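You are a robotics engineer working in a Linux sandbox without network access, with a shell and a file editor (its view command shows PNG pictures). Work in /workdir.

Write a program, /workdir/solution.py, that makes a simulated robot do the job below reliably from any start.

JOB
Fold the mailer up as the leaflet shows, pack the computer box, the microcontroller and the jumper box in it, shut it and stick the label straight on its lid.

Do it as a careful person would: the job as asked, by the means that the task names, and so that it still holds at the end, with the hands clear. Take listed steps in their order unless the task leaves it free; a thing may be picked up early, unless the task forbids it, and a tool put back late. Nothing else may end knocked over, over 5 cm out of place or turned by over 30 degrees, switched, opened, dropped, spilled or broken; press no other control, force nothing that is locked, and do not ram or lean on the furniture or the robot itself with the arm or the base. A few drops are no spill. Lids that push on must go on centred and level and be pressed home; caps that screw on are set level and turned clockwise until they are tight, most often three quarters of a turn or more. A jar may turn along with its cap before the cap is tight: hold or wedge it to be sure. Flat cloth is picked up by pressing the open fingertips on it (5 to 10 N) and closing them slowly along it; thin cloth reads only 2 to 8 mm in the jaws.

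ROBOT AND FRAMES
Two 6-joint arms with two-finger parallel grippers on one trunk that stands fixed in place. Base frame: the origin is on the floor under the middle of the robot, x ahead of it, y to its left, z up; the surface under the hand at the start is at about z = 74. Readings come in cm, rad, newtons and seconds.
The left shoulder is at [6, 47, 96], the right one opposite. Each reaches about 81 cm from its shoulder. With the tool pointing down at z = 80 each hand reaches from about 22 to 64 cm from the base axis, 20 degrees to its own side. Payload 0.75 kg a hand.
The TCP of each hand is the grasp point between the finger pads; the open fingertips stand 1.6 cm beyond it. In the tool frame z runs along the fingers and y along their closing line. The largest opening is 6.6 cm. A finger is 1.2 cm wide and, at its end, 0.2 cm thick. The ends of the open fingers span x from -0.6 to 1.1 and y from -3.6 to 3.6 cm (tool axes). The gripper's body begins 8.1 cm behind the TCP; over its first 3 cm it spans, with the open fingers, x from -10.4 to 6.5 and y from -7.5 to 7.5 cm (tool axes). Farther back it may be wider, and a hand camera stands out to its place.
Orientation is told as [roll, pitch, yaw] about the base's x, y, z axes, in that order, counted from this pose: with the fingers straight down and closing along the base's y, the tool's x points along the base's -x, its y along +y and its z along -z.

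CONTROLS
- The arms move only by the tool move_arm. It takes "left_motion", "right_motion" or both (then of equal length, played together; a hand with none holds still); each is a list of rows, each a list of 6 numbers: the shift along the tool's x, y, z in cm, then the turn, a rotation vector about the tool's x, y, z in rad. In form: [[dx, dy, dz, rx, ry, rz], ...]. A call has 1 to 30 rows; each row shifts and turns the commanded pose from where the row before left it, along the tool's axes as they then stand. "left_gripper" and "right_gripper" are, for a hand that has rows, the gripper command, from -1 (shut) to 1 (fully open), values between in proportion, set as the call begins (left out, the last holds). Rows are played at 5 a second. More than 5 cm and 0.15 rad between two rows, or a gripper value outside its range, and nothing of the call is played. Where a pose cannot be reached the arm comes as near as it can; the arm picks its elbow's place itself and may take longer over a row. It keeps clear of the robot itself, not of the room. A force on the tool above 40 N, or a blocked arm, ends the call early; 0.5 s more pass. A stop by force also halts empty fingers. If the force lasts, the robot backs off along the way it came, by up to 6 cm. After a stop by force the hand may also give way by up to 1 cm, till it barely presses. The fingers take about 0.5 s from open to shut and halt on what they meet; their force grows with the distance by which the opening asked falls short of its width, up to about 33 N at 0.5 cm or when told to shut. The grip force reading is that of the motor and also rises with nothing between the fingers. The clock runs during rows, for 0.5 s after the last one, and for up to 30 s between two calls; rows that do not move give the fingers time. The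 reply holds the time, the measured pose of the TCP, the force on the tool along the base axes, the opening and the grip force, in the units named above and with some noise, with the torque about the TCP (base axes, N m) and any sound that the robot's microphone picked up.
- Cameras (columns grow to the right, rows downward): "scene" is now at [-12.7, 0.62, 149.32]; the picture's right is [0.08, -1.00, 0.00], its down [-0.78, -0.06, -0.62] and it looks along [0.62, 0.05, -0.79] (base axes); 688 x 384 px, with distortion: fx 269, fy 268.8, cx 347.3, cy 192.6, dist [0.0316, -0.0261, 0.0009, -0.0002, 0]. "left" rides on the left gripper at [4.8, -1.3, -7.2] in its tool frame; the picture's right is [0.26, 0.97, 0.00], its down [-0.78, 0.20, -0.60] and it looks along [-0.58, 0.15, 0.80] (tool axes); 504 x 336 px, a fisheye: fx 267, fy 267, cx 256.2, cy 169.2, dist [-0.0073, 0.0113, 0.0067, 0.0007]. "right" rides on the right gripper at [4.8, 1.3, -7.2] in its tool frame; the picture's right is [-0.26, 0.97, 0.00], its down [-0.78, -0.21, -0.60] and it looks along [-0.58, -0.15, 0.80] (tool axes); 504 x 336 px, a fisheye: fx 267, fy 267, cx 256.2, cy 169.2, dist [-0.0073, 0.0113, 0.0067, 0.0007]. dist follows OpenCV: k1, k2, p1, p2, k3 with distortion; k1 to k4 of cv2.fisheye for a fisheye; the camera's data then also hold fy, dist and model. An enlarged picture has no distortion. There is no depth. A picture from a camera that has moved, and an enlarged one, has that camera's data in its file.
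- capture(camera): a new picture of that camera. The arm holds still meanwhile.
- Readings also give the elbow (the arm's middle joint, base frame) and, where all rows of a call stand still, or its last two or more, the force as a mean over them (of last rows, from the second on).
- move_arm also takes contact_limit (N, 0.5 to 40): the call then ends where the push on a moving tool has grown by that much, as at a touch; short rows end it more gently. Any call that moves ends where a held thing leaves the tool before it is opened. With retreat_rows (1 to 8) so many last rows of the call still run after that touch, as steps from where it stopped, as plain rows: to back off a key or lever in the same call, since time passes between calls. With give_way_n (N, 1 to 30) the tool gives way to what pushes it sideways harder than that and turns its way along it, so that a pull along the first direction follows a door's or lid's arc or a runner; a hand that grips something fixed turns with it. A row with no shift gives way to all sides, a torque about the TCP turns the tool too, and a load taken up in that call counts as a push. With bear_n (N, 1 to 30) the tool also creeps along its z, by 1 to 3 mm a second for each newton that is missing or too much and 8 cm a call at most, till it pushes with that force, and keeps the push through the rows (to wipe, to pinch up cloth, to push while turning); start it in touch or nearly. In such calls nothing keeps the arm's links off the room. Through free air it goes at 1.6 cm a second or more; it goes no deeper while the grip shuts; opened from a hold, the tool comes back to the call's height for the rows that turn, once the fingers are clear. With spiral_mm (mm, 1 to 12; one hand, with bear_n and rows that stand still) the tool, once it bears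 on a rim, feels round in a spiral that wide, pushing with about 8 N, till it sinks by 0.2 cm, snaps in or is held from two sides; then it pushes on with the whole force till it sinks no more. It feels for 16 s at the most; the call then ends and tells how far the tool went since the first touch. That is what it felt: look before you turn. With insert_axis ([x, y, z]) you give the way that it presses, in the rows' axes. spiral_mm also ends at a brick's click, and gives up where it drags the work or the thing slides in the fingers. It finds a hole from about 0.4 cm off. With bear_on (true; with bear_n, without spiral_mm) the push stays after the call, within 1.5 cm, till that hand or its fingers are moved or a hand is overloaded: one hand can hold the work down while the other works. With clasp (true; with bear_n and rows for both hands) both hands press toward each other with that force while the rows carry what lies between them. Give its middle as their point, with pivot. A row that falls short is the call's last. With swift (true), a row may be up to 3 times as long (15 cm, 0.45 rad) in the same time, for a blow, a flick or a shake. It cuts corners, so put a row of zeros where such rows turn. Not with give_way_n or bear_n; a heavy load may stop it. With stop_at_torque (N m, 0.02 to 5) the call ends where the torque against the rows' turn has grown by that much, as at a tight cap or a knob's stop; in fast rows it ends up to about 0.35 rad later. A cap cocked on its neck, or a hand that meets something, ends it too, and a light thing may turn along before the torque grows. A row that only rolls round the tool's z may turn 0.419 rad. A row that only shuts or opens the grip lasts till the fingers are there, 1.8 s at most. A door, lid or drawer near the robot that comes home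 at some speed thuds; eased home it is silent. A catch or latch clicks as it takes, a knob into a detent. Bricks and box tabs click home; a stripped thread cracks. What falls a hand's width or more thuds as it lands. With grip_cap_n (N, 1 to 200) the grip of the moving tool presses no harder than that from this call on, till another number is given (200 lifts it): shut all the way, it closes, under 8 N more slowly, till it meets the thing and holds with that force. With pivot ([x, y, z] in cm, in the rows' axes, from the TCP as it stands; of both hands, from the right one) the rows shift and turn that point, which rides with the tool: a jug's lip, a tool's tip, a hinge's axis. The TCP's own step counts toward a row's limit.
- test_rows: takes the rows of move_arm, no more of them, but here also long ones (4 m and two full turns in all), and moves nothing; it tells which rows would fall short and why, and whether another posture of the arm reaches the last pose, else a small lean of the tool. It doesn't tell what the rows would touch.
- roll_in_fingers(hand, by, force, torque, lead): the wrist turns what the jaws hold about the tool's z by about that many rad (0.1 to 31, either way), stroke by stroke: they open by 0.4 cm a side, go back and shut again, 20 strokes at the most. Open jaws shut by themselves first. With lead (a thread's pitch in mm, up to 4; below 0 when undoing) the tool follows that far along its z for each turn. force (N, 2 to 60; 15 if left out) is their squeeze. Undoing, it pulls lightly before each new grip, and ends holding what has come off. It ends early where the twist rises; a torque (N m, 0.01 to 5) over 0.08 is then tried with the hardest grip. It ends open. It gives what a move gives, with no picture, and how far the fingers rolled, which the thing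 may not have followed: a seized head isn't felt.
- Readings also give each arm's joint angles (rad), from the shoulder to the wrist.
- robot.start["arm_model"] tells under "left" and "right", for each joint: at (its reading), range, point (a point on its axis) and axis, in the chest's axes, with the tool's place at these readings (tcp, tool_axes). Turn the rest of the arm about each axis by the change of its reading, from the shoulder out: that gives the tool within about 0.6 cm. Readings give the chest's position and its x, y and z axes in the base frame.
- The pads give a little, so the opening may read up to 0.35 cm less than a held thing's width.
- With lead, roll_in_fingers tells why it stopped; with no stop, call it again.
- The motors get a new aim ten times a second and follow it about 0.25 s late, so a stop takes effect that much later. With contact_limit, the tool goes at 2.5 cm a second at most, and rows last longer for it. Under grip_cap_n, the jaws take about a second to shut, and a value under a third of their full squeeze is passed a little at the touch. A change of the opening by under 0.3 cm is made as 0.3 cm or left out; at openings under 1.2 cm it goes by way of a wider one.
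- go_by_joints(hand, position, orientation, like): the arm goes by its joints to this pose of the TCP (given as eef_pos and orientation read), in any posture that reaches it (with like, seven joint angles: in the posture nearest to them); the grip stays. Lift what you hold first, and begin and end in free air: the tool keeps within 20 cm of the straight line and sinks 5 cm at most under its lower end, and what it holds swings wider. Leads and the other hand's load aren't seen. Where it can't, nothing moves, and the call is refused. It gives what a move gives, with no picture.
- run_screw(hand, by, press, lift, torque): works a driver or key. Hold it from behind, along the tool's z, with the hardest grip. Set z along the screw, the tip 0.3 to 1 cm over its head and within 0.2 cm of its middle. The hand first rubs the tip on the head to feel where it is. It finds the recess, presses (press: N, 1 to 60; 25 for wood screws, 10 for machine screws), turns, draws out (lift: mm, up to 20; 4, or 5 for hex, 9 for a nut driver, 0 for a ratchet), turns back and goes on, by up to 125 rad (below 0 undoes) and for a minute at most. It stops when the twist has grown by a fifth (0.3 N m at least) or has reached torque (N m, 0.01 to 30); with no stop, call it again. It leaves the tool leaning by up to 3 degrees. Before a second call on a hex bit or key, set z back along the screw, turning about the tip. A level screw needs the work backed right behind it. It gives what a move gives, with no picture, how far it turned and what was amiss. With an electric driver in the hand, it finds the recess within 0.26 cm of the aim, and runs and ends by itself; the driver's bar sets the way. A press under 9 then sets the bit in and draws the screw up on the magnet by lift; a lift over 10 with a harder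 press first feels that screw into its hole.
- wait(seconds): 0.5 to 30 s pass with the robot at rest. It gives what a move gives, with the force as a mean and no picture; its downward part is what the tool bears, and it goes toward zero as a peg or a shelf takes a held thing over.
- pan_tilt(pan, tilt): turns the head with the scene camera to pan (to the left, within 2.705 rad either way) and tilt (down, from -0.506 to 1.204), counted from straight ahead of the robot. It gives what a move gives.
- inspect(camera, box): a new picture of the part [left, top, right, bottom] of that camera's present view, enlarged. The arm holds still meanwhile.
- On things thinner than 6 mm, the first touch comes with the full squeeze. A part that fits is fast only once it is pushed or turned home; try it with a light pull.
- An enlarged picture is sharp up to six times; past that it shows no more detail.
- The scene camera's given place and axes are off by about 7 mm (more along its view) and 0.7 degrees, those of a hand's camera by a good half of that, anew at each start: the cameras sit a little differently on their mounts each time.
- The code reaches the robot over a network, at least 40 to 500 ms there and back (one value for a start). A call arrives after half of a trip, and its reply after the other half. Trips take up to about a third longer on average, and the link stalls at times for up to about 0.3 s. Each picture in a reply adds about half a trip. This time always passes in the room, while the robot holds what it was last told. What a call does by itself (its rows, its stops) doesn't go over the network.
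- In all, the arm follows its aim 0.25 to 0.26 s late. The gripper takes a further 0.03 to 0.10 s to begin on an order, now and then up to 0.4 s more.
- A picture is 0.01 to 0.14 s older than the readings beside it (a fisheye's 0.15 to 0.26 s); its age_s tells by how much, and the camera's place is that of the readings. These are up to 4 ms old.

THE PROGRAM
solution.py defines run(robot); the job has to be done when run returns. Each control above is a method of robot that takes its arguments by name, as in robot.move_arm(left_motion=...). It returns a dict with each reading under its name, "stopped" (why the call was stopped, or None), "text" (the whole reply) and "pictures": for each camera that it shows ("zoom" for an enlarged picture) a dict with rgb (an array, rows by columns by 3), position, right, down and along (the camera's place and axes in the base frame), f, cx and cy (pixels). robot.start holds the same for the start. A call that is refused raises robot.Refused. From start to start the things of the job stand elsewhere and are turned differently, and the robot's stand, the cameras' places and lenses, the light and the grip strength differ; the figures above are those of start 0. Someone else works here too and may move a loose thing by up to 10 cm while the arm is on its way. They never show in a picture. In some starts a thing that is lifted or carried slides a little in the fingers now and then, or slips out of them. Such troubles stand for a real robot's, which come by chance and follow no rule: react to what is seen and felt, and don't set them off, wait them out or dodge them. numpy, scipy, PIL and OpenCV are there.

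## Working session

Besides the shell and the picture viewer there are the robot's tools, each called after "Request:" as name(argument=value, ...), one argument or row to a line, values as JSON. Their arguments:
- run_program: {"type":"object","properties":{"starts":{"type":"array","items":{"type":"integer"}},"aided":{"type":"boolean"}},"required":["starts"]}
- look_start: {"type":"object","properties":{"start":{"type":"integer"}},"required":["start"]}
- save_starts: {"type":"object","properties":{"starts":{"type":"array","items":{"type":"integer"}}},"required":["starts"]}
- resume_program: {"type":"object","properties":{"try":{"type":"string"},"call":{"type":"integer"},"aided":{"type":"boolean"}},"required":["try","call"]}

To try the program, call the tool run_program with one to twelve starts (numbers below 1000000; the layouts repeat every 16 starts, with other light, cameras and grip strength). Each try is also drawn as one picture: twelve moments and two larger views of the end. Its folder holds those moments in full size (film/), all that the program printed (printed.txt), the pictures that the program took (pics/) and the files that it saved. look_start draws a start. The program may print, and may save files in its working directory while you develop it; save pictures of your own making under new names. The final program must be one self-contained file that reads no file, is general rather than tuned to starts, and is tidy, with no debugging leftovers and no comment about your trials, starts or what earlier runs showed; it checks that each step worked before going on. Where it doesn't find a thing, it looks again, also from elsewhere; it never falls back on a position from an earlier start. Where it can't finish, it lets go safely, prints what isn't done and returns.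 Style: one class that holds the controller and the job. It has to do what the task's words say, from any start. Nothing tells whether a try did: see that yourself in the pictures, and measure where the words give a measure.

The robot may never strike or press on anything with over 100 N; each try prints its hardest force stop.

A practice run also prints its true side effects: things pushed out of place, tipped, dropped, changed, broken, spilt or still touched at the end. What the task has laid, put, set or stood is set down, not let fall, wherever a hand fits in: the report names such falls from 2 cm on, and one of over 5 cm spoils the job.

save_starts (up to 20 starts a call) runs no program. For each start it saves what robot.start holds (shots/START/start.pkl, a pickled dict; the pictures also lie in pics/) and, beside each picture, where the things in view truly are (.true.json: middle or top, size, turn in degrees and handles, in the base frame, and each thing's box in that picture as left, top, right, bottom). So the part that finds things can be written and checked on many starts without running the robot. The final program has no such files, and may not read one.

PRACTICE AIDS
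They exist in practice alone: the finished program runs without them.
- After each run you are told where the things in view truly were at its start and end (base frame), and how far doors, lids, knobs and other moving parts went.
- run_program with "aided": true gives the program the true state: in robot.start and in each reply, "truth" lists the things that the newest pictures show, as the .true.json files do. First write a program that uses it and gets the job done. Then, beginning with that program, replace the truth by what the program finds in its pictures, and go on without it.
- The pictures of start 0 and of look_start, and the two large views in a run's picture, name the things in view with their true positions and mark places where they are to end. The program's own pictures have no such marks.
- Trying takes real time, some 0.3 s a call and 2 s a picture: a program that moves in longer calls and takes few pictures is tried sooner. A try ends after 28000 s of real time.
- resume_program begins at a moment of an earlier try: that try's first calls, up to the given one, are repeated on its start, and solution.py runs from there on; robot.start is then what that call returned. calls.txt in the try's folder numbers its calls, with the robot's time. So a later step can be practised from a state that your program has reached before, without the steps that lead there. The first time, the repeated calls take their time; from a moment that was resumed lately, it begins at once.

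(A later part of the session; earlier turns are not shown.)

Request:
run_program(
  starts=[0,1,5,8,10,14],
  aided=true,
)

```text
start 0: the program ran to its end; ended at 591 s after 272 calls; force stops 1, the hardest at 40 N; side effects: parcel right front ear is still touched; picture: runs/074_start0/film.png
truly, at the start (base frame, cm): mailer middle [29.5, -3.5, 74.1], turned -97.0 degrees; computer box middle [44.5, 16.0, 74.8], turned -68.0 degrees; mailer inside top [29.9, -3.6, 74.3], turned -97.0 degrees; microcontroller middle [27.9, -30.6, 74.8], turned -17.0 degrees; jumper box middle [59.0, 16.8, 74.8], turned -118.0 degrees; label middle [41.1, -26.2, 81.6], turned -89.0 degrees; mailer left outer wall middle [31.1, 8.4, 74.1], turned to -0.0 degrees (shut 90.0, open 0.0); mailer left wall top middle [31.5, 11.9, 74.1], turned to 0.0 degrees (shut 90.0, open 0.0); mailer left inner wall middle [31.9, 15.3, 74.1], turned to 0.0 degrees (shut 90.0, open 0.0); mailer left back ear middle [39.5, 6.3, 74.1], turned to 0.0 degrees (shut 90.0, open 0.0); mailer left front ear middle [22.3, 8.5, 74.1], turned to -0.0 degrees (shut 90.0, open 0.0); mailer back wall middle [38.3, -4.6, 74.1], turned to -0.0 degrees (shut 90.0, open 0.0); mailer left lid wing middle [48.2, 4.2, 74.1], turned to 0.0 degrees (shut 90.0, open 0.0); mailer front wall middle [20.8, -2.4, 74.1], turned to 0.0 degrees (shut 90.0, open 0.0); mailer right outer wall middle [28.0, -15.4, 74.1], turned to -0.0 degrees (shut 90.0, open 0.0); mailer lid middle [46.9, -5.7, 74.1], turned to -0.0 degrees (shut 90.0, open 0.0)
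truly, at the end (base frame, cm): mailer middle [33.0, -10.1, 74.1], turned -145.0 degrees; computer box middle [50.6, 16.4, 74.8], turned -69.0 degrees; mailer inside top [33.2, -10.4, 74.3], turned -145.0 degrees; microcontroller middle [27.7, -31.0, 74.8], turned -8.0 degrees; jumper box middle [59.3, 21.0, 74.8], turned -96.0 degrees; label middle [41.1, -26.2, 81.6], turned -89.0 degrees; mailer right lid wing middle [29.8, -23.2, 85.5], turned to -2.6 degrees (shut 90.0, open 0.0); white frame sheet middle [33.5, 32.0, 75.4], turned -92.0 degrees; mailer tuck flap middle [39.3, -19.2, 93.5], turned to -0.0 degrees (shut 90.0, open 0.0); red thumb nut middle [37.5, -47.8, 79.3], turned -90.0 degrees; sheet rest middle [39.0, 32.0, 74.6], turned -90.0 degrees; mailer lid middle [38.0, -17.4, 85.5], turned to -0.1 degrees (shut 90.0, open 0.0); mailer right back ear middle [27.8, -21.9, 77.0], turned to -8.0 degrees (shut 90.0, open 0.0); brown spacer sheet middle [44.5, 32.0, 75.4], turned -91.0 degrees; scorched cell middle [47.0, -40.1, 75.9], turned -90.0 degrees; battery case lid middle [37.5, -54.0, 79.7], turned -90.0 degrees
truly, parts that move: mailer left outer wall turns from 90 (shut) to 0 (open) degrees: -0 at the start, -0 to 3 on the way, 0 at the end; mailer left wall top turns from 90 (shut) to 0 (open) degrees: 0 at the start, 0 to 56.1 on the way, 33.6 at the end; mailer left inner wall turns from 90 (shut) to 0 (open) degrees: 0 at the start, 0 to 14.7 on the way, 3 at the end; mailer left back ear turns from 90 (shut) to 0 (open) degrees: 0 at the start, -26.5 to 120.5 on the way, 70.5 at the end; mailer left front ear turns from 90 (shut) to 0 (open) degrees: -0 at the start, -26.6 to 50.6 on the way, 26.6 at the end; mailer back wall turns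 from 90 (shut) to 0 (open) degrees: -0 at the start, -0 to 109.1 on the way, 74.4 at the end; mailer left lid wing turns from 90 (shut) to 0 (open) degrees: 0 at the start, 0 to 74.5 on the way, 42.1 at the end; mailer front wall turns from 90 (shut) to 0 (open) degrees: 0 at the start, 0 to 110.4 on the way, 74.7 at the end

start 1: the program ran to its end; ended at 653 s after 316 calls; force stops 1, the hardest at 42 N; side effects: none; picture: runs/074_start1/film.png
truly, at the start (base frame, cm): mailer middle [34.2, -3.4, 74.1], turned -108.0 degrees; computer box middle [50.5, 10.4, 74.8], turned -82.0 degrees; mailer inside top [34.6, -3.5, 74.3], turned -108.0 degrees; microcontroller middle [40.4, -33.8, 74.8], turned -27.0 degrees; jumper box middle [60.7, 13.7, 74.8], turned 8.0 degrees; label middle [48.8, -32.9, 81.6], turned -89.0 degrees; mailer right back ear middle [39.2, -16.5, 74.1], turned to -0.0 degrees (shut 90.0, open 0.0); mailer left outer wall middle [37.9, 8.0, 74.1], turned to 0.0 degrees (shut 90.0, open 0.0); mailer right wall top middle [29.6, -18.2, 74.2], turned to 0.0 degrees (shut 90.0, open 0.0); mailer right inner wall middle [28.5, -21.4, 74.2], turned to 0.0 degrees (shut 90.0, open 0.0); mailer left front ear middle [29.3, 9.7, 74.1], turned to -0.0 degrees (shut 90.0, open 0.0); mailer left wall top middle [38.9, 11.4, 74.1], turned to 0.0 degrees (shut 90.0, open 0.0); mailer right outer wall middle [30.6, -14.8, 74.2], turned to 0.0 degrees (shut 90.0, open 0.0); mailer left inner wall middle [40.0, 14.6, 74.1], turned to 0.0 degrees (shut 90.0, open 0.0); mailer right lid wing middle [47.9, -18.2, 74.1], turned to 0.0 degrees (shut 90.0, open 0.0); mailer left back ear middle [45.8, 4.5, 74.2], turned to 0.0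 degrees (shut 90.0, open 0.0)
truly, at the end (base frame, cm): mailer middle [36.6, -10.7, 74.1], turned -135.0 degrees; computer box middle [56.0, 11.5, 74.8], turned 1.0 degrees; mailer inside top [36.9, -10.9, 74.3], turned -135.0 degrees; microcontroller middle [40.5, -36.0, 74.8], turned -27.0 degrees; jumper box middle [62.8, 17.2, 74.8], turned -6.0 degrees; label middle [48.8, -32.9, 81.6], turned -89.0 degrees; mailer right lid wing middle [36.1, -24.2, 85.4], turned to -2.2 degrees (shut 90.0, open 0.0); white frame sheet middle [38.5, 27.0, 75.4], turned -92.0 degrees; mailer right back ear middle [33.8, -23.3, 76.9], turned to -8.5 degrees (shut 90.0, open 0.0); mailer tuck flap middle [44.8, -18.8, 93.3], turned to -0.0 degrees (shut 90.0, open 0.0); brass thumb nut middle [33.5, 39.2, 75.4], turned 90.0 degrees; sheet rest middle [44.0, 27.0, 74.6], turned -90.0 degrees; mailer lid middle [43.1, -17.1, 85.4], turned to -0.2 degrees (shut 90.0, open 0.0); mailer right inner wall middle [23.3, -24.1, 74.2], turned to -0.1 degrees (shut 90.0, open 0.0); mailer right wall top middle [25.7, -21.7, 74.2], turned to 0.2 degrees (shut 90.0, open 0.0); brass thumb nut middle [33.5, 43.4, 75.4], turned 90.0 degrees
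truly, parts that move: mailer right back ear turns from 90 (shut) to 0 (open) degrees: -0 at the start, -20.7 to 0.1 on the way, -8.5 at the end; mailer left outer wall turns from 90 (shut) to 0 (open) degrees: 0 at the start, 0 to 2.8 on the way, 0 at the end; mailer right wall top turns from 90 (shut) to 0 (open) degrees: 0 at the start, 0 to 0.5 on the way, 0.2 at the end; mailer right inner wall turns from 90 (shut) to 0 (open) degrees: 0 at the start, -0.1 to 0.1 on the way, -0.1 at the end; mailer left front ear turns from 90 (shut) to 0 (open) degrees: -0 at the start, -26.6 to 47.6 on the way, 3.7 at the end; mailer left wall top turns from 90 (shut) to 0 (open) degrees: 0 at the start, 0 to 55.7 on the way, 38.6 at the end; mailer right outer wall turns from 90 (shut) to 0 (open) degrees: 0 at the start, -0.6 to 0.8 on the way, 0 at the end; mailer left inner wall turns from 90 (shut) to 0 (open) degrees: 0 at the start, -0.6 to 12.3 on the way, -0.5 at the end

start 5: the program ran to its end; ended at 827 s after 470 calls; force stops 9, the hardest at 54 N; side effects: none; picture: runs/074_start5/film.png
truly, at the start (base frame, cm): mailer middle [27.0, 8.5, 74.1], turned -99.0 degrees; computer box middle [45.9, 25.5, 74.8], turned -110.0 degrees; mailer inside top [27.4, 8.5, 74.3], turned -99.0 degrees; microcontroller middle [31.9, -17.9, 74.8], turned 122.0 degrees; jumper box middle [56.3, 22.4, 74.8], turned 139.0 degrees; label middle [41.7, -18.4, 81.6], turned -89.0 degrees; mailer right back ear middle [33.9, -3.7, 74.1], turned to 0.0 degrees (shut 90.0, open 0.0); mailer right lid wing middle [42.8, -4.0, 74.1], turned to 0.0 degrees (shut 90.0, open 0.0); mailer right wall top middle [24.7, -6.8, 74.1], turned to 0.0 degrees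 (shut 90.0, open 0.0); mailer right outer wall middle [25.2, -3.3, 74.1], turned to -0.0 degrees (shut 90.0, open 0.0); mailer right inner wall middle [24.2, -10.2, 74.1], turned to 0.0 degrees (shut 90.0, open 0.0); label feeder middle [47.8, -18.3, 77.7], turned -89.0 degrees; mailer back wall middle [35.8, 7.2, 74.1], turned to -0.0 degrees (shut 90.0, open 0.0); mailer left outer wall middle [28.9, 20.4, 74.1], turned to -0.0 degrees (shut 90.0, open 0.0); mailer left back ear middle [37.3, 18.1, 74.1], turned to 0.0 degrees (shut 90.0, open 0.0); mailer lid middle [44.3, 5.9, 74.1], turned to -0.0 degrees (shut 90.0, open 0.0)
truly, at the end (base frame, cm): mailer middle [34.1, 4.4, 74.2], turned -99.0 degrees; computer box middle [52.7, 26.4, 74.8], turned -111.0 degrees; mailer inside top [34.5, 4.3, 74.3], turned -99.0 degrees; microcontroller middle [29.3, -22.8, 74.8], turned 137.0 degrees; jumper box middle [59.7, 21.7, 74.8], turned 84.0 degrees; label middle [41.8, -18.5, 81.5], turned -89.0 degrees; red thumb nut middle [37.5, -37.8, 79.3], turned -90.0 degrees; mailer left inner wall middle [35.9, 15.8, 83.8], turned to -19.2 degrees (shut 90.0, open 0.0); white frame sheet middle [33.5, 42.0, 75.4], turned -92.0 degrees; sheet rest middle [39.0, 42.0, 74.6], turned -90.0 degrees; mailer left wall top middle [35.7, 14.6, 80.7], turned to 8.8 degrees (shut 90.0, open 0.0); battery case lid middle [37.5, -44.0, 79.7], turned -90.0 degrees; mailer right inner wall middle [31.1, -14.3, 74.2], turned to 0.0 degrees (shut 90.0, open 0.0); scorched cell middle [47.0, -30.1, 75.9], turned -90.0 degrees; brown spacer sheet middle [44.5, 42.0, 75.4], turned -91.0 degrees; label feeder middle [47.9, -18.4, 77.7], turned -89.0 degrees
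truly, parts that move: mailer right back ear turns from 90 (shut) to 0 (open) degrees: 0 at the start, -19 to 0.4 on the way, -2.4 at the end; mailer right lid wing turns from 90 (shut) to 0 (open) degrees: 0 at the start, -14.2 to 0.1 on the way, -13.7 at the end; mailer right wall top turns from 90 (shut) to 0 (open) degrees: 0 at the start, 0 to 0.7 on the way, 0.2 at the end; mailer right outer wall turns from 90 (shut) to 0 (open) degrees: -0 at the start, -0.5 to 0.8 on the way, 0.1 at the end; mailer right inner wall turns from 90 (shut) to 0 (open) degrees: 0 at the start, -0.1 to 0.1 on the way, 0 at the end; mailer back wall turns from 90 (shut) to 0 (open) degrees: -0 at the start, -0 to 108 on the way, 27.4 at the end; mailer left outer wall turns from 90 (shut) to 0 (open) degrees: -0 at the start, -0 to 137 on the way, 77 at the end; mailer left back ear turns from 90 (shut) to 0 (open) degrees: 0 at the start, -29.1 to 162.2 on the way, 135.3 at the end

start 8: the program ran to its end; ended at 836 s after 393 calls; force stops 2, the hardest at 45 N; side effects: none; picture: runs/074_start8/film.png
truly, at the start (base frame, cm): mailer middle [32.7, -8.4, 74.1], turned -82.0 degrees; computer box middle [47.9, 13.7, 74.8], turned -77.0 degrees; mailer inside top [33.1, -8.3, 74.3], turned -82.0 degrees; microcontroller middle [25.2, -29.3, 74.8], turned 91.0 degrees; jumper box middle [61.5, 22.4, 74.8], turned -94.0 degrees; label middle [41.1, -27.3, 81.6], turned -85.0 degrees; mailer left wall top middle [30.5, 6.9, 74.1], turned to 0.0 degrees (shut 90.0, open 0.0); mailer left outer wall middle [31.0, 3.5, 74.1], turned to -0.0 degrees (shut 90.0, open 0.0); mailer left back ear middle [39.7, 3.7, 74.1], turned to 0.0 degrees (shut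 90.0, open 0.0); mailer left inner wall middle [30.1, 10.3, 74.1], turned to 0.0 degrees (shut 90.0, open 0.0); label feeder middle [47.1, -26.8, 77.7], turned -85.0 degrees; mailer left front ear middle [22.6, 1.3, 74.1], turned to -0.0 degrees (shut 90.0, open 0.0); mailer left lid wing middle [48.6, 4.0, 74.1], turned to 0.0 degrees (shut 90.0, open 0.0); mailer back wall middle [41.4, -7.2, 74.1], turned to -0.0 degrees (shut 90.0, open 0.0); scorched cell middle [47.0, -40.1, 75.9], turned -90.0 degrees; red thumb nut middle [37.5, -47.8, 79.3], turned -90.0 degrees
truly, at the end (base frame, cm): mailer middle [33.8, -5.3, 74.1], turned -95.0 degrees; computer box middle [52.0, 17.0, 74.8], turned -76.0 degrees; mailer inside top [34.2, -5.4, 74.3], turned -95.0 degrees; microcontroller middle [24.4, -32.8, 74.8], turned -82.0 degrees; jumper box middle [61.5, 22.4, 74.8], turned -94.0 degrees; label middle [41.1, -27.3, 81.5], turned -85.0 degrees; white frame sheet middle [33.5, 32.0, 75.4], turned -92.0 degrees; sheet rest middle [39.0, 32.0, 74.6], turned -90.0 degrees; mailer right inner wall middle [32.1, -24.2, 74.2], turned to -0.0 degrees (shut 90.0, open 0.0); red thumb nut middle [37.5, -47.8, 79.3], turned -90.0 degrees; mailer right lid wing middle [42.2, -16.1, 85.4], turned to -1.3 degrees (shut 90.0, open 0.0); brown spacer sheet middle [44.5, 32.0, 75.4], turned -91.0 degrees; mailer right wall top middle [32.4, -20.7, 74.2], turned to 0.1 degrees (shut 90.0, open 0.0); label feeder middle [47.1, -26.8, 77.7], turned -85.0 degrees; mailer right back ear middle [39.6, -16.9, 76.9], turned to -5.8 degrees (shut 90.0, open 0.0); scorched cell middle [46.9, -40.1, 75.9], turned -90.0 degrees
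truly, parts that move: mailer left wall top turns from 90 (shut) to 0 (open) degrees: 0 at the start, 0 to 63.8 on the way, 30.5 at the end; mailer left outer wall turns from 90 (shut) to 0 (open) degrees: -0 at the start, -0 to 93.1 on the way, 52.1 at the end; mailer left back ear turns from 90 (shut) to 0 (open) degrees: 0 at the start, -25.4 to 117.9 on the way, 73.3 at the end; mailer left inner wall turns from 90 (shut) to 0 (open) degrees: 0 at the start, -7.4 to 114.6 on the way, 63.3 at the end; mailer left front ear turns from 90 (shut) to 0 (open) degrees: -0 at the start, -26.3 to 169.3 on the way, 94.7 at the end; mailer left lid wing turns from 90 (shut) to 0 (open) degrees: 0 at the start, 0 to 84.2 on the way, 51.5 at the end; mailer back wall turns from 90 (shut) to 0 (open) degrees: -0 at the start, -0.1 to 109.5 on the way, 71.9 at the end; mailer right inner wall turns from 90 (shut) to 0 (open) degrees: 0 at the start, -0.1 to 0 on the way, -0 at the end

start 10: the program ran to its end; ended at 1069 s after 485 calls; force stops 0; side effects: none; picture: runs/074_start10/film.png
truly, at the start (base frame, cm): mailer middle [27.0, 6.2, 74.1], turned -110.0 degrees; computer box middle [59.7, 32.0, 74.8], turned -79.0 degrees; mailer inside top [27.4, 6.1, 74.3], turned -110.0 degrees; microcontroller middle [28.3, -19.5, 74.8], turned -22.0 degrees; jumper box middle [58.5, 8.5, 74.8], turned 130.0 degrees; label middle [43.7, -17.4, 81.6], turned -85.0 degrees; mailer right back ear middle [31.3, -7.1, 74.1], turned to 0.0 degrees (shut 90.0, open 0.0); mailer left inner wall middle [33.5, 24.0, 74.1], turned to 0.0 degrees (shut 90.0, open 0.0); mailer left wall top middle [32.3, 20.8, 74.1], turned to 0.0 degrees (shut 90.0,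 open 0.0); mailer right lid wing middle [39.9, -9.2, 74.1], turned to 0.0 degrees (shut 90.0, open 0.0); mailer left outer wall middle [31.1, 17.5, 74.1], turned to -0.0 degrees (shut 90.0, open 0.0); mailer left back ear middle [38.9, 13.6, 74.1], turned to 0.0 degrees (shut 90.0, open 0.0); label feeder middle [49.8, -16.9, 77.7], turned -85.0 degrees; mailer right outer wall middle [22.8, -5.0, 74.1], turned to -0.0 degrees (shut 90.0, open 0.0); mailer right wall top middle [21.6, -8.3, 74.1], turned to 0.0 degrees (shut 90.0, open 0.0); mailer back wall middle [35.3, 3.2, 74.1], turned to -0.0 degrees (shut 90.0, open 0.0)
truly, at the end (base frame, cm): mailer middle [33.8, 8.1, 74.1], turned -95.0 degrees; jumper box middle [34.4, 9.8, 76.8], turned 176.0 degrees; label middle [34.1, 6.1, 80.4], turned -96.0 degrees; red thumb nut middle [37.5, -37.8, 79.3], turned -90.0 degrees; white frame sheet middle [33.5, 42.0, 75.4], turned -92.0 degrees; sheet rest middle [39.0, 42.0, 74.6], turned -90.0 degrees; mailer left wall top middle [34.5, 16.6, 80.4], turned to 92.4 degrees (shut 90.0, open 0.0); brown spacer sheet middle [44.5, 42.0, 75.4], turned -91.0 degrees; scorched cell middle [47.0, -30.1, 75.9], turned -90.0 degrees; mailer left outer wall middle [34.6, 16.9, 77.3], turned to 89.6 degrees (shut 90.0, open 0.0); mailer left front ear middle [31.4, 16.8, 77.2], turned to 89.5 degrees (shut 90.0, open 0.0); battery case lid middle [37.5, -44.0, 79.7], turned -90.0 degrees; mailer left inner wall middle [34.5, 16.2, 77.3], turned to 86.9 degrees (shut 90.0, open 0.0); mailer left lid wing middle [34.6, 15.7, 77.9], turned to 91.8 degrees (shut 90.0, open 0.0); mailer left back ear middle [37.6, 16.3, 77.1], turned to 89.5 degrees (shut 90.0, open 0.0); battery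 case middle [37.5, -44.0, 77.2], turned -90.0 degrees
truly, parts that move: mailer right back ear turns from 90 (shut) to 0 (open) degrees: 0 at the start, -70.6 to 0.1 on the way, -69.7 at the end; mailer left inner wall turns from 90 (shut) to 0 (open) degrees: 0 at the start, -0.5 to 109.2 on the way, 86.9 at the end; mailer left wall top turns from 90 (shut) to 0 (open) degrees: 0 at the start, 0 to 98.4 on the way, 92.4 at the end; mailer right lid wing turns from 90 (shut) to 0 (open) degrees: 0 at the start, -11.4 to 164.7 on the way, 98.2 at the end; mailer left outer wall turns from 90 (shut) to 0 (open) degrees: -0 at the start, -0 to 90.4 on the way, 89.6 at the end; mailer left back ear turns from 90 (shut) to 0 (open) degrees: 0 at the start, -26.4 to 139.8 on the way, 89.5 at the end; mailer right outer wall turns from 90 (shut) to 0 (open) degrees: -0 at the start, -0 to 90.4 on the way, 89.5 at the end; mailer right wall top turns from 90 (shut) to 0 (open) degrees: 0 at the start, 0 to 95.1 on the way, 94 at the end

start 14: the program ran to its end; ended at 902 s after 395 calls; force stops 1, the hardest at 49 N; side effects: none; picture: runs/074_start14/film.png
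truly, at the start (base frame, cm): mailer middle [29.9, 13.1, 74.1], turned -86.0 degrees; computer box middle [43.2, 32.3, 74.8], turned -84.0 degrees; mailer inside top [30.3, 13.1, 74.3], turned -86.0 degrees; microcontroller middle [25.3, -14.7, 74.8], turned 156.0 degrees; jumper box middle [59.2, 36.2, 74.8], turned 134.0 degrees; label middle [41.2, -11.2, 81.6], turned -90.0 degrees; mailer right inner wall middle [31.1, -5.8, 74.1], turned to 0.0 degrees (shut 90.0, open 0.0); mailer right wall top middle [30.9, -2.4, 74.1], turned to 0.0 degrees (shut 90.0, open 0.0); mailer right outer wall middle [30.7, 1.1, 74.1], turned to -0.0 degrees (shut 90.0, open 0.0); mailer right front ear middle [22.0, 1.5, 74.1], turned to -0.0 degrees (shut 90.0, open 0.0); mailer right back ear middle [39.3, 2.7, 74.1], turned to 0.0 degrees (shut 90.0, open 0.0); label feeder middle [47.3, -11.2, 77.7], turned -90.0 degrees; brown spacer sheet middle [44.5, 47.0, 75.4], turned -91.0 degrees; mailer left lid wing middle [46.6, 24.3, 74.1], turned to 0.0 degrees (shut 90.0, open 0.0); sheet rest middle [39.0, 47.0, 74.6], turned -90.0 degrees; mailer left back ear middle [37.7, 24.6, 74.1], turned to 0.0 degrees (shut 90.0, open 0.0)
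truly, at the end (base frame, cm): mailer middle [34.9, 1.4, 74.5], turned -89.0 degrees; computer box middle [53.0, 32.7, 74.8], turned 12.0 degrees; mailer inside top [35.3, 1.4, 74.7], turned -89.0 degrees; microcontroller middle [25.0, -15.5, 74.8], turned 143.0 degrees; jumper box middle [59.7, 29.6, 74.8], turned 81.0 degrees; label middle [41.2, -11.3, 81.5], turned -90.0 degrees; red thumb nut middle [37.5, -32.8, 79.3], turned -90.0 degrees; battery case lid middle [37.5, -39.0, 79.7], turned -90.0 degrees; battery case middle [37.5, -39.0, 77.2], turned -90.0 degrees; red thumb nut middle [37.5, -45.2, 79.3], turned -90.0 degrees; green kit board middle [37.5, -39.0, 74.8], turned -90.0 degrees; mailer right inner wall middle [35.2, -17.5, 75.6], turned to 0.8 degrees (shut 90.0, open 0.0); cell middle [47.0, -30.1, 75.9], turned -90.0 degrees; scorched cell middle [47.0, -25.1, 75.9], turned -90.0 degrees; mailer right wall top middle [35.1, -14.0, 75.3], turned to 0.9 degrees (shut 90.0, open 0.0); mailer left inner wall middle [34.5, 19.1, 77.3], turned to 44.3 degrees (shut 90.0, open 0.0)
truly, parts that move: mailer right inner wall turns from 90 (shut) to 0 (open) degrees: 0 at the start, -0.1 to 0.8 on the way, 0.8 at the end; mailer right wall top turns from 90 (shut) to 0 (open) degrees: 0 at the start, 0 to 0.9 on the way, 0.9 at the end; mailer right outer wall turns from 90 (shut) to 0 (open) degrees: -0 at the start, -0.2 to 1.4 on the way, -0.2 at the end; mailer right front ear turns from 90 (shut) to 0 (open) degrees: -0 at the start, -21.5 to 0.8 on the way, -8.9 at the end; mailer right back ear turns from 90 (shut) to 0 (open) degrees: 0 at the start, -23.1 to 0.1 on the way, -10 at the end; mailer left lid wing turns from 90 (shut) to 0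 (open) degrees: 0 at the start, 0 to 85.7 on the way, 49.5 at the end; mailer left back ear turns from 90 (shut) to 0 (open) degrees: 0 at the start, -27.9 to 148.1 on the way, 87.6 at the end; mailer left wall top turns from 90 (shut) to 0 (open) degrees: 0 at the start, -2 to 14.2 on the way, 1.9 at the end
```

```bash
cd /workdir; cat > lg.sh <<'E'
#!/bin/bash
# lg.sh run start [from-pattern]: compact log
f=/workdir/runs/$1_start$2/log.txt
sed -n "/${3:-mark}/,\$p" $f | sed -E 's/ cpu=[0-9]+//; s/ +/ /g; s/\[ /[/g; s/left hand out of reach, approached as far as the arm can/L OOR/; s/right hand out of reach, approached as far as the arm can/R OOR/' | cut -c1-${4:-200}
E
chmod +x lg.sh; ./lg.sh 074 10 stand_wall
```

```text
== mark 66 stand_wall (1,) t=87.0
 [67] locate [27.2 6.4 -19.9] err [0.2 0.2 0.1] share 0.65 
 [67-76] shift_mailer 
 [79] locate [33.4 8.6 -6.2] err [0.2 0.2 0.8] share 0.76 
 [79-92] lift_ear 1 -> 0.00
 [95] locate [33.9 9.2 -6.3] err [0.2 0.2 0.7] share 0.77 
 [95-107] lift_ear -1 -> 0.01
 [110] locate [34. 9.5 -6.6] err [0.2 0.2 0.4] share 0.77 
 [110-126] raise_wall 1 0.0 -> 1.00
 [130] locate [32.8 10.4 -15.3] err [0.2 0.2 0.7] share 0.71 
== mark 130 stand_wall (-1,) t=227.9
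 [131] locate [32.8 10.4 -15.4] err [0.2 0.2 0.6] share 0.72 earFL:24/22
 [131-139] shift_mailer 
 [142] locate [34.4 9. -8.6] err [0.3 0.2 0.4] share 0.76 earFL:23/22
 [142-158] raise_wall -1 0.0 -> 1.00
 [161] locate [35.5 8.9 -2.9] err [0.3 0.2 0.1] share 0.84 earFL:-1/4
== mark 161 fold_side (1,) t=311.2
 [162] locate [35.5 8.9 -2.9] err [0.3 0.2 0.1] share 0.80 earFL:-1/4
 [162-169] shift_mailer 
 [172] locate [34.3 8.5 -4.8] err [0.2 0.2 0.2] share 0.79 earFL:0/4
 [176-181] fold_ear 1 1 
 [181-186] fold_ear 1 -1 
 [188] locate [34.3 8.4 -4.8] err [0.3 0.2 0.2] share 0.78 walF:61/71 earBL:84/83 earFL:-1/91 earBR:0/-8 earFR:0/-10
 BAD angle earFL
 [188-197] raise_side 1 
 [199] locate [34.4 8.2 -5.4] err [0.3 0.1 0.6] share 0.77 walF:61/71 earBL:90/83 earBR:0/-8 earFR:0/-10
 NOTE 202 right_walls:1150<fold_side:1505 ['L OOR: row 5 (row 5: the arm would meet the other arm; short by 0.8 cm and 0.0 rad)']
 [199-207] right_walls 1 
 NOTE 221 roll_side:1187<fold_side:1506 ['heard: click, click']
 [207-224] roll_side 1 -> 1.00
 [224-227] seat_side 1 
== mark 230 fold_side (-1,) t=471.3
 [232] locate [34.1 8.4 -4.2] err [0.3 0.2 -0.2] share 0.56 
 [236-241] fold_ear -1 1 
 [241-246] fold_ear -1 -1 
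 [249] locate [34.3 8.3 -3.5] err [0.2 0.2 0.5] share 0.58 lid:-24/-1 earFR:90/98
 [249-254] fold_ear -1 1 
 [256] locate [34.8 8.5 -0.3] err [0.3 0.2 0.7] share 0.58 lid:-22/0 earFR:90/97
 [256-261] fold_ear -1 1 
 [263] locate [35.2 8.7 3. ] err [0.2 0.2 -0. ] share 0.55 lid:-22/-1 earFR:90/97
 BAD place
 [263-273] raise_side -1 
 [275] locate [35.4 8.7 4.2] err [0.2 0.1 0.2] share 0.51 lid:-20/-1 earFR:90/97
 BAD place
 NOTE 278 right_walls:1150<fold_side:1505 ['R OOR: row 5 (row 5: the arm would meet the other arm; short by 0.9 cm and 0.0 rad)']
 [275-283] right_walls -1 
 NOTE 301 roll_side:1187<fold_side:1506 ['heard: click, click']
 [283-304] roll_side -1 -> 1.00
 [304-307] seat_side -1 
== mark 311 pack ('computer box',) t=676.0
 [313] locate [35.8 8.8 6. ] err [0.2 0.1 -0. ] share 0.69 
 [313-322] shift_mailer 
 [325] locate [34.9 8.8 1.3] err [0.3 0.1 0.3] share 0.67 
 [330] computer box scene [59.8 32.5 -78.3] err [0.1 0.5 0.7]
 [332] computer box hand [59.7 32.4 -78.3] err [0. 0.4 0.7]
 [330-341] carry computer box [35.2 11. 74.3 1.3] 6 
 [343] locate [34.9 8.8 1.3] err [0.3 0.1 0.3] share 0.67 
 [344] packed computer box True (array([0.8, 2.1, 1.1]), 0, 0)
== mark 344 pack ('microcontroller',) t=743.4
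 [345] locate [34.9 8.8 1.3] err [0.3 0.1 0.3] share 0.65 
 [348] microcontroller scene [28.7 -19.3 -22.1] err [0.4 0.2 -0.1]
 [350] microcontroller hand [28.8 -19.3 -22.2] err [0.5 0.2 -0.2]
 NOTE 356 carry:1260<pack:1519 ['stopped in row 8 (right hand): the held thing left the tool; the commanded pose is now the measured one']
 [348-359] carry microcontroller [35.4 5.2 74.3 1.3] -6 
 [362] locate [34.9 8.7 1.4] err [0.3 0.1 0.4] share 0.68 
 [363] packed microcontroller True (array([-0.4, -4.5, 1.1]), -180, 0)
== mark 363 pack ('jumper box',) t=781.2
 [364] locate [34.9 8.7 1.4] err [0.3 0.1 0.4] share 0.70 
 [367] jumper box scene None err None
 BAD thing [58.7, 19.5, 74.8] 125.0 0
 [370] jumper box hand [58.8 19.9 125.5] err [0.1 0.4 0.5]
 [367-379] carry jumper box [35.2 10.6 76. 1.4] 0 
 [381] locate [34.9 8.7 1.4] err [0.3 0.1 0.4] share 0.70 
 [382] packed jumper box True (array([0.5, 1.8, 2.8]), -180, 0)
== mark 382 turn_wing_in (1,) t=825.3
 [383] locate [34.9 8.8 1.4] err [0.3 0.2 0.4] share 0.71 winL:-2/1
 [383-390] shift_mailer 
 [393] locate [33.8 8.6 -4.7] err [0.2 0.2 0.3] share 0.78 winL:-2/1
 [398-403] fold_wing 1 
 [408] locate [33.8 8.6 -4.7] err [0.2 0.2 0.3] share 0.77 winL:94/92
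== mark 408 turn_wing_in (-1,) t=889.8
 [409] locate [33.8 8.6 -4.6] err [0.2 0.2 0.4] share 0.77 
 [413-419] fold_wing -1 
 [424] locate [33.8 8.6 -4.6] err [0.2 0.2 0.4] share 0.79 
== mark 424 shut () t=934.9
 [425] locate [33.8 8.6 -4.5] err [0.2 0.2 0.5] share 0.79 
 [430] locate [33.8 8.6 -4.6] err [0.2 0.2 0.4] share 0.81 earBR:90/-67
 [430-437] crease_tuck 
 [437-448] shut_lid 
 [453] locate [33.9 8.8 -5.1] err [0.2 0.2 -0.1] share 0.80 
== mark 453 stick_label () t=1010.3
 [454] locate [33.9 8.8 -5.1] err [0.2 0.2 -0.1] share 0.81 
 [458] label scene [44.1 -17.2 -84.7] err [0.4 0.2 0.3]
 [460] label hand [44.2 -17.2 -85. ] err [0.5 0.2 0. ]
 [458-464] peel_label 
 [465] locate [33.9 8.8 -5.1] err [0.2 0.2 -0.1] share 0.80 earBR:90/-70
 [469] held label True [-1.25 -2.83 15.83] (array([0.35, -2.43, 10.6 ]), np.float64(-1.9), 37, 469)
 [465-479] lay_label 
 [484] locate [34. 8.2 -4.4] err [0.2 0.1 0.6] share 0.77 
 [485] label scene [34.3 6.2 84.3] err [0.2 0.1 0.3]
The job is done.
== mark 485 end t=1068.3
```

View /workdir/runs/074_start10/film.png

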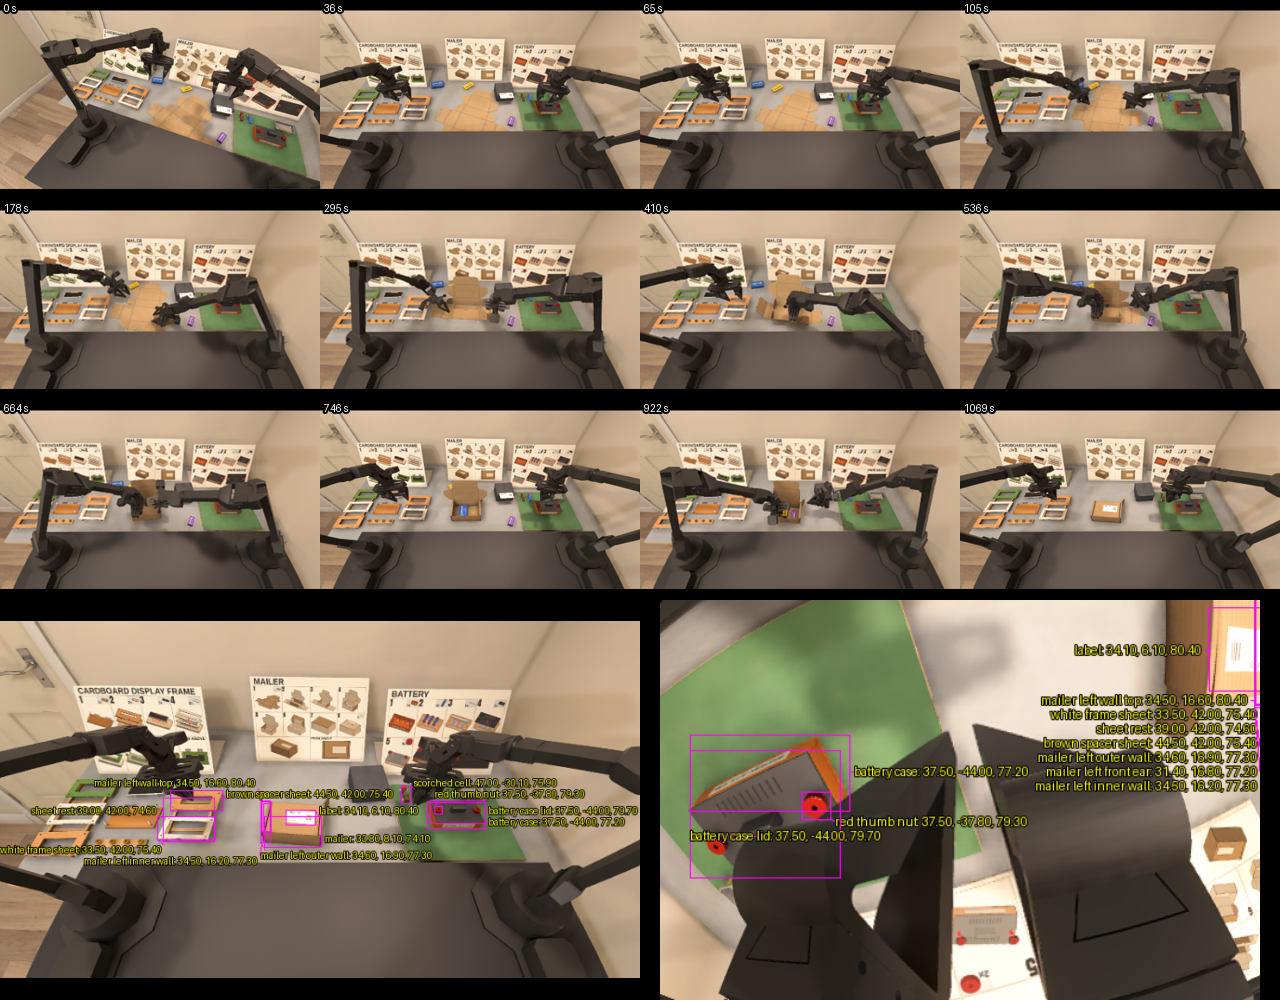

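```bash
cd /workdir; for s in 0 1; do echo "#### $s"; ./lg.sh 074 $s 'stand_wall' | grep -v -E '^ \[[0-9]+-[0-9]+\] shift' ; done
```

```text
#### 0
== mark 66 stand_wall (1,) t=89.4
 [67] locate [29.8 -3.2 -6.9] err [0.3 0.3 0.1] share 0.69 
 [78] locate [33. -1.2 -6.2] err [0.2 0.4 0.8] share 0.75 
 [78-91] lift_ear 1 -> -0.01
 [94] locate [33.2 -1. -6.2] err [0.2 0.3 0.8] share 0.70 
 [94-106] lift_ear -1 -> 0.04
 [109] locate [33.2 -0.9 -6.1] err [0.3 0.4 0.9] share 0.76 
 [109-126] raise_wall 1 -0.0 -> 1.00
 [129] locate [32. -0.5 -14.7] err [0.2 0.4 0.3] share 0.76 earBR:0/-8
== mark 129 stand_wall (-1,) t=234.0
 [130] locate [32. -0.5 -14.7] err [0.2 0.4 0.3] share 0.72 earBR:0/-8
 [141] locate [33.3 -1.1 -7.4] err [0.3 0.4 0.6] share 0.75 
 [141-158] raise_wall -1 0.0 -> 1.00
 [161] locate [33.8 -1.2 -3.2] err [0.3 0.4 0.8] share 0.82 
== mark 161 fold_side (1,) t=321.2
 [162] locate [33.8 -1.2 -3.2] err [0.3 0.4 0.8] share 0.82 
 [166-171] fold_ear 1 1 
 [171-176] fold_ear 1 -1 
 [178] locate [35.1 -2.5 -12.7] err [0.3 0.4 0.3] share 0.71 walF:61/87 lid:-8/0 earBL:69/71 earBR:0/-8 earFR:0/-10
 [178-187] raise_side 1 
 [189] locate [35.1 -2.5 -12.7] err [0.3 0.3 0.3] share 0.69 walB:85/75 walF:61/82 lid:-13/0 earBL:90/71 earBR:0/-8 earFR:0/-10
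setback: a side panel did not come up
 at fold_side:1504 < persist:1433
 setback M [34.8, -2.8] -13.0 {'Lback ear': 71, 'back': 75, 'front': 82, 'Rback ear': -8, 'Rfront ear': -10, 'Rlid wing': -3}
 [197] locate [35.1 -2.5 -12.6] err [0.2 0.3 0.4] share 0.73 innL:40/3
 [208] locate [34.2 -1.4 -9.5] err [0.2 0.4 0.5] share 0.74 innL:40/3
 [219] locate [34.1 -1.4 -9.2] err [0.2 0.4 0.8] share 0.74 innL:40/3
 [229] locate [33.9 -1.4 -8.4] err [0.3 0.3 0.6] share 0.74 innL:40/3
 NOTE 236 fold_ear:1115<fold_side:1492 ['stopped in row 17 (left hand): the force on the tool passed its limit at 40 N (the readings are from after the stop); the commanded pose is now the measured on
 [233-238] fold_ear 1 -1 
 [241] locate [35.5 -3.4 -17.6] err [0.3 0.6 0.4] share 0.64 walB:83/75 walF:61/87 lid:-11/0 earBL:72/71 earFL:89/27 earBR:0/-8 earFR:0/-10
 BAD angle earFL
 [241-246] fold_ear 1 -1 
 [248] locate [35. -7.2 -30.2] err [0.3 0.4 0.8] share 0.55 walB:83/75 walF:61/83 lid:-11/0 earBL:69/70 earFL:90/27 earBR:0/-8 earFR:0/-10
 BAD angle earFL
 [248-254] fold_ear 1 -1 
 [256] locate [33.3 -10.9 -53.1] err [0.4 -0.3 2.9] share 0.51 walB:85/74 walF:61/76 lid:-12/0 earBL:90/70 earFL:90/27 topL:5/34 earBR:0/-8 earFR:0/-7
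 BAD place
 BAD angle earBL
 BAD angle earFL
 [257] locate [33.3 -10.8 -53.3] err [0.4 -0.2 2.7] share 0.42 walB:85/74 walF:61/76 lid:-12/0 earBL:95/70 earFL:90/27 topL:5/34 earBR:0/-8 earFR:0/-7
 BAD place
 BAD angle earBL
 BAD angle earFL
 [258] locate [33.3 -10.9 -53.2] err [0.4 -0.3 2.8] share 0.42 walB:85/74 walF:61/76 lid:-12/0 earBL:90/70 earFL:90/27 topL:5/34 earBR:0/-8 earFR:0/-7
 BAD place
 BAD angle earBL
 BAD angle earFL
setback: the left hand cannot reach [49.6 0.3 79. ]
 at travel:505 < prise:1022 < raise_side:1122 < _f:1700
 setback M [32.9, -10.6] -56.0 {'Lwall top': 34, 'Lfront ear': 27, 'front': 76, 'Rfront ear': -7}
 [267] locate [33.4 -10.4 -52.2] err [0.4 -0.3 2.8] share 0.44 lid:-12/0 earBR:0/-8
 BAD place
setback: the left hand cannot reach [43.2 -3.2 79.9]
 at travel:505 < shift_mailer:990 < _f:1700 < settle:1014
 setback M [33.0, -10.1] -55.0 {}
Not done: folding the left side; folding the right side; packing the computer box; packing the microcontroller; packing the jumper box; folding the left wing; folding the right wing; shutting the lid;
== mark 272 end t=590.4
#### 1
== mark 82 stand_wall (1,) t=122.4
 [83] locate [34.1 -3.8 -17.4] err [-0. -0.3 -0.4] share 0.82 
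 [94] locate [34.4 -4.2 -10.4] err [-0. -0.2 -0.4] share 0.83 
 [105] locate [34.1 -4.2 -9.2] err [0. -0.2 -0.2] share 0.82 
 [115] locate [34. -4.3 -8.7] err [0. -0.3 0.3] share 0.83 
 [115-127] lift_ear 1 -> 0.20
 [132] locate [34.2 -4.1 -8.9] err [0. -0.2 0.1] share 0.78 
 [132-146] lift_ear -1 -> 0.17
 [149] locate [34.2 -4.1 -8.8] err [0. -0.2 0.2] share 0.81 
 [149-165] raise_wall 1 0.2 -> 1.00
 [168] locate [33.9 -3.7 -12. ] err [0.1 -0.2 -0. ] share 0.79 earBR:0/-9
== mark 168 stand_wall (-1,) t=299.6
 [169] locate [33.9 -3.7 -12. ] err [0.1 -0.2 0. ] share 0.81 earBR:0/-9
 [178] locate [34.5 -5.6 -8.2] err [0.1 -0.3 -0.2] share 0.85 earBR:0/-9
 [178-194] raise_wall -1 0.2 -> 1.00
 [197] locate [35.3 -5.3 -2.4] err [0.1 -0.2 -0.4] share 0.87 earFR:0/-10
== mark 197 fold_side (1,) t=378.8
 [198] locate [35.3 -5.3 -2.3] err [0.1 -0.2 -0.3] share 0.86 earFR:0/-10
 [209] locate [34.9 -5.9 -4. ] err [0.1 -0.3 -0. ] share 0.85 earBR:0/-9 earFR:0/-10
 [213-218] fold_ear 1 1 
 [218-223] fold_ear 1 -1 
 [225] locate [36.4 -7.3 -15. ] err [0. -0.3 0. ] share 0.78 walF:61/87 earBL:89/88 earBR:0/-9 earFR:0/-10
 [225-230] fold_ear 1 -1 
 [233] locate [37.5 -8.4 -26.1] err [0. -0.2 -0.1] share 0.79 walF:61/87 earBL:90/88 earBR:0/-9 earFR:0/-10
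 NOTE 243 raise_side:1133<fold_side:1500 ['L OOR: row 17 (row 17: the arm would meet the other arm; short by 0.4 cm and 0.017 rad)']
 [233-244] raise_side 1 
 [246] locate [37.5 -8.3 -26. ] err [0.1 -0.3 -0. ] share 0.77 walF:61/81 earBR:0/-9 earFR:0/-10
setback: a side panel did not come up
 at fold_side:1504 < persist:1433
 setback M [37.4, -8.0] -26.0 {'Rback ear': -9, 'Rlid wing': -2, 'Lback ear': 88, 'back': 71, 'front': 81, 'Rfront ear': -10}
 [254] locate [37.5 -8.3 -26. ] err [0.1 -0.3 0. ] share 0.80 earBR:0/-9
 [263] locate [36.2 -6.7 -16.1] err [0. -0.3 -0.1] share 0.83 earBR:0/-9 earFR:0/-10
 [273] locate [35.8 -6.3 -13.5] err [-0. -0.2 0.5] share 0.84 innL:37/0 earBR:0/-9
 [283] locate [35.4 -6.1 -11.1] err [0. -0.2 -0.1] share 0.83 innL:37/0 earBR:0/-9 earFR:0/-10
 NOTE 290 fold_ear:1115<fold_side:1492 ['stopped in row 17 (left hand): the force on the tool passed its limit at 42 N (the readings are from after the stop); the commanded pose is now the measured on
 [287-292] fold_ear 1 -1 
 [295] locate [37.5 -8.2 -23.9] err [0. -0.3 0.1] share 0.72 walF:61/88 earBL:91/88 earFL:89/4 earBR:0/-8 earFR:0/-10
 BAD angle earFL
 [295-300] fold_ear 1 -1 
 [302] locate [36.9 -11.1 -44.7] err [-0. -0.3 0.3] share 0.66 walF:61/85 earBL:90/88 earFL:89/4 earBR:0/-8 earFR:0/-10
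 BAD angle earFL
setback: the left hand cannot reach [39. 4.2 81.7]
 at choose:474 < fold_ear:1112 < _f:1700 < fold_side:1492
 setback M [36.9, -10.8] -45.0 {'Louter': 0, 'back': 73, 'front': 85}
 [311] locate [36.6 -11. -44.5] err [0. -0.3 0.5] share 0.62 earBR:0/-8
setback: the left hand cannot reach [45.4 -2.4 79.9]
 at travel:505 < shift_mailer:990 < _f:1700 < settle:1014
 setback M [36.6, -10.7] -45.0 {}
Not done: folding the left side; folding the right side; packing the computer box; packing the microcontroller; packing the jumper box; folding the left wing; folding the right wing; shutting the lid;
== mark 316 end t=652.6
```

```bash
cd /workdir; for s in 8 14; do echo "#### $s"; ./lg.sh 074 $s 'fold_side' 170| grep -v -E '^ \[[0-9]+-[0-9]+\] shift|BAD' | sed -E 's/ ear.R:0\/-[0-9]+//g; s/ err \[[^]]*\]//' | head -42 ; done
```

```text
#### 8
== mark 158 fold_side (1,) t=336.8
 [159] locate [34. -1. -2.] share 0.82 
 [170] locate [33.8 -1.4 -4.3] share 0.83 
 [174-179] fold_ear 1 1 
 [179-184] fold_ear 1 -1 
 [186] locate [35.2 -2.8 -14.6] share 0.69 walF:62/87 earBL:67/69
 [186-191] fold_ear 1 -1 
 [193] locate [36.1 -3.6 -22.2] share 0.61 walF:62/88 earBL:68/69 earFL:89/48
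 [193-198] fold_ear 1 -1 
 [200] locate [36.1 -3.5 -22.4] share 0.75 walF:62/72 lid:-7/0 earBL:68/69 earFL:-1/101
 NOTE 208 raise_side:1133<fold_side:1500 ['L OOR: row 18 (row 18: the arm would meet the other arm; short by 0.6 cm and 0.017 rad)']
 [200-209] raise_side 1 
 [211] locate [36. -3.4 -22.5] share 0.74 walB:80/71 walF:62/72 lid:-12/0 earBL:90/69 earFL:90/101
 NOTE 215 right_walls:1150<fold_side:1505 ['L OOR: row 2 (row 2: the arm would meet the other arm; short by 0.4 cm and 0.0 rad)']
setback: the left hand cannot reach [54.3 7.8 84.3]
 at travel:505 < right_walls:1152 < _f:1700 < fold_side:1505
 setback M [36.2, -3.5] -23.0 {'Lwall top': 24, 'Louter': 39, 'Lfront ear': 101, 'back': 71, 'Rfront ear': -10, 'Rback ear': -8, 'front': 75}
 [226] locate [36. -3.3 -22.7] share 0.76 innL:22/4
 [239] locate [35.2 -8.4 -17.6] share 0.62
 [240] locate [35.3 -8.4 -17.7] share 0.63
 [241] locate [35.3 -8.4 -17.6] share 0.62
 [253] locate [34. -2.2 -7.3] share 0.59 innL:22/3
 NOTE 260 right_walls:1150<fold_side:1505 ['L OOR: row 5 (row 5: the arm would meet the other arm; short by 0.8 cm and 0.0 rad)']
 [257-265] right_walls 1 
 NOTE 283 roll_side:1187<fold_side:1506 ['stopped in row 5 (left hand): the force on the tool passed its limit at 45 N (the readings are from after the stop); the command
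 NOTE 288 roll_side:1187<fold_side:1506 ['stopped in row 6 (left hand): the force on the tool passed its limit at 40 N (the readings are from after the stop); the command
 [265-292] roll_side 1 -> 0.00
setback: the tabs of a side did not click into their slots
 at fold_side:1507 < persist:1433
 setback M [34.9, -4.7] -9.0 {'Lwall top': 25, 'Louter': 63, 'Lback ear': 78, 'Lfront ear': 90, 'front': 85}
 [304] locate [34.5 -5.3 -6.9] share 0.59
 [313] locate [33.9 -5.7 -4.5] share 0.60
 [314] locate [33.9 -5.7 -4.5] share 0.59
 [315] locate [33.9 -5.7 -4.5] share 0.60
 [326] locate [33.7 -5.6 -5.4] share 0.59
 [327] locate [33.8 -5.5 -5.5] share 0.59
 [328] locate [33.7 -5.6 -5.4] share 0.60
 [339] locate [33.7 -5.4 -5.4] share 0.60
 [340] locate [33.8 -5.4 -5.4] share 0.60
 [341] locate [33.7 -5.4 -5.4] share 0.59
 NOTE 349 right_walls:1150<fold_side:1505 ['L OOR: row 5 (row 5: the arm would meet the other arm; short by 0.6 cm and 0.0 rad)']
 [345-355] right_walls 1 
#### 14
== mark 189 fold_side (1,) t=381.1
 [190] locate [34.4 11.5 -1.4] share 0.75 earBL:0/-4 earFL:-1/2
 [203] locate [33.9 12.3 -5. ] share 0.72 earBL:0/-4 earFL:0/2
 [208-214] fold_ear 1 1 
 [214-219] fold_ear 1 -1 
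 [222] locate [35.2 11.5 -14. ] share 0.61 walF:61/87 earFL:90/4 winR:0/-22
 [222-227] fold_ear 1 1 
 [227-232] fold_ear 1 -1 
 [234] locate [36.7 10.3 -25.4] share 0.52 walB:96/84 walF:61/87 lid:-16/1 earBL:89/88 winR:0/-22
 [234-243] raise_side 1 
 [245] locate [36.9 10.2 -26.1] share 0.49 walB:102/82 walF:61/82 lid:-27/1 winR:0/-22
setback: a side panel did not come up
 at fold_side:1504 < persist:1433
 setback M [36.7, 10.3] -25.0 {'Rfront ear': -9, 'Rback ear': -10, 'Lback ear': 88, 'back': 82, 'front': 82, 'Rlid wing': -22}
 [253] locate [36.8 10.1 -26. ] share 0.42 earFL:90/4 innL:29/42
 [262] locate [35.8 11.7 -17.5] share 0.55 earFL:1/-3 innL:29/42 winL:0/49
 [274] locate [34.9 12.2 -13. ] share 0.57 earFL:1/-3 innL:29/41 winL:0/49
 [285] locate [34.8 12.1 -12.6] share 0.56 earFL:1/-3 innL:29/41 winL:0/49
 [289-295] fold_ear 1 -1 
 [297] locate [34.9 11.2 -12.7] share 0.57 walB:98/80 walF:61/87 lid:-25/0 earBL:83/88 winR:0/-22
 [297-303] fold_ear 1 -1 
 [305] locate [34.9 11. -13.1] share 0.58 walB:98/80 walF:61/87 lid:-26/0 earBL:84/88 earFL:91/49
 [305-310] fold_ear 1 -1 
 [313] locate [35. 11. -13.6] share 0.58 walB:99/80 walF:61/85 lid:-26/0 earBL:84/88 earFL:2/49
 [313-322] raise_side 1 
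 [325] locate [35.7 10.8 -18.1] share 0.56 walB:102/82 walF:61/70 lid:-28/0 winR:0/-22
setback: a side panel did not come up
 at fold_side:1504 < persist:1433
 setback M [35.6, 10.8] -17.0 {'front': 70}
 [333] locate [35.7 10.8 -18. ] share 0.53 earFL:90/49 winL:0/49
 [345] locate [34. 12.2 -8.4] share 0.56 earFL:5/49 winL:0/49
 NOTE 353 fold_ear:1115<fold_side:1492 ['stopped in row 12 (left hand): the force on the tool passed its limit at 49 N (the readings are from after the stop); the command
 [349-355] fold_ear 1 -1 
 [358] locate [34.5 8.8 -6.4] share 0.66 walB:98/80 walF:61/78 lid:-27/0 earBL:86/88 earFL:3/50
 [358-363] fold_ear 1 -1 
 [365] locate [35.3 4.7 -1.8] share 0.62 walB:95/82 walF:61/78 lid:-20/0 earBL:96/88 earFL:89/50 winL:0/49
 [366] locate [35.4 4.8 -1.9] share 0.60 walB:95/82 walF:61/78 lid:-20/0 earBL:96/88 earFL:89/50 winL:0/49
 [367] locate [35.3 4.7 -1.8] share 0.63 walB:96/82 walF:61/78 lid:-21/0 earBL:95/88 earFL:89/50 winL:0/49
 [367-372] fold_ear 1 -1 
 [375] locate [35.3 1.2 4.6] share 0.55 walB:102/90 walF:61/78 lid:-26/-1 earBL:94/88 earFL:89/50 winL:0/49
 NOTE 383 raise_side:1133<fold_side:1500 ['L OOR: row 12 (row 12: the arm would meet the other arm; short by 0.4 cm and 0.017 rad)']
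 NOTE 384 raise_side:1134<fold_side:1500 ['L OOR: row 1 (row 1: the arm would meet the other arm; short by 1.9 cm and 0.052 rad)']
```

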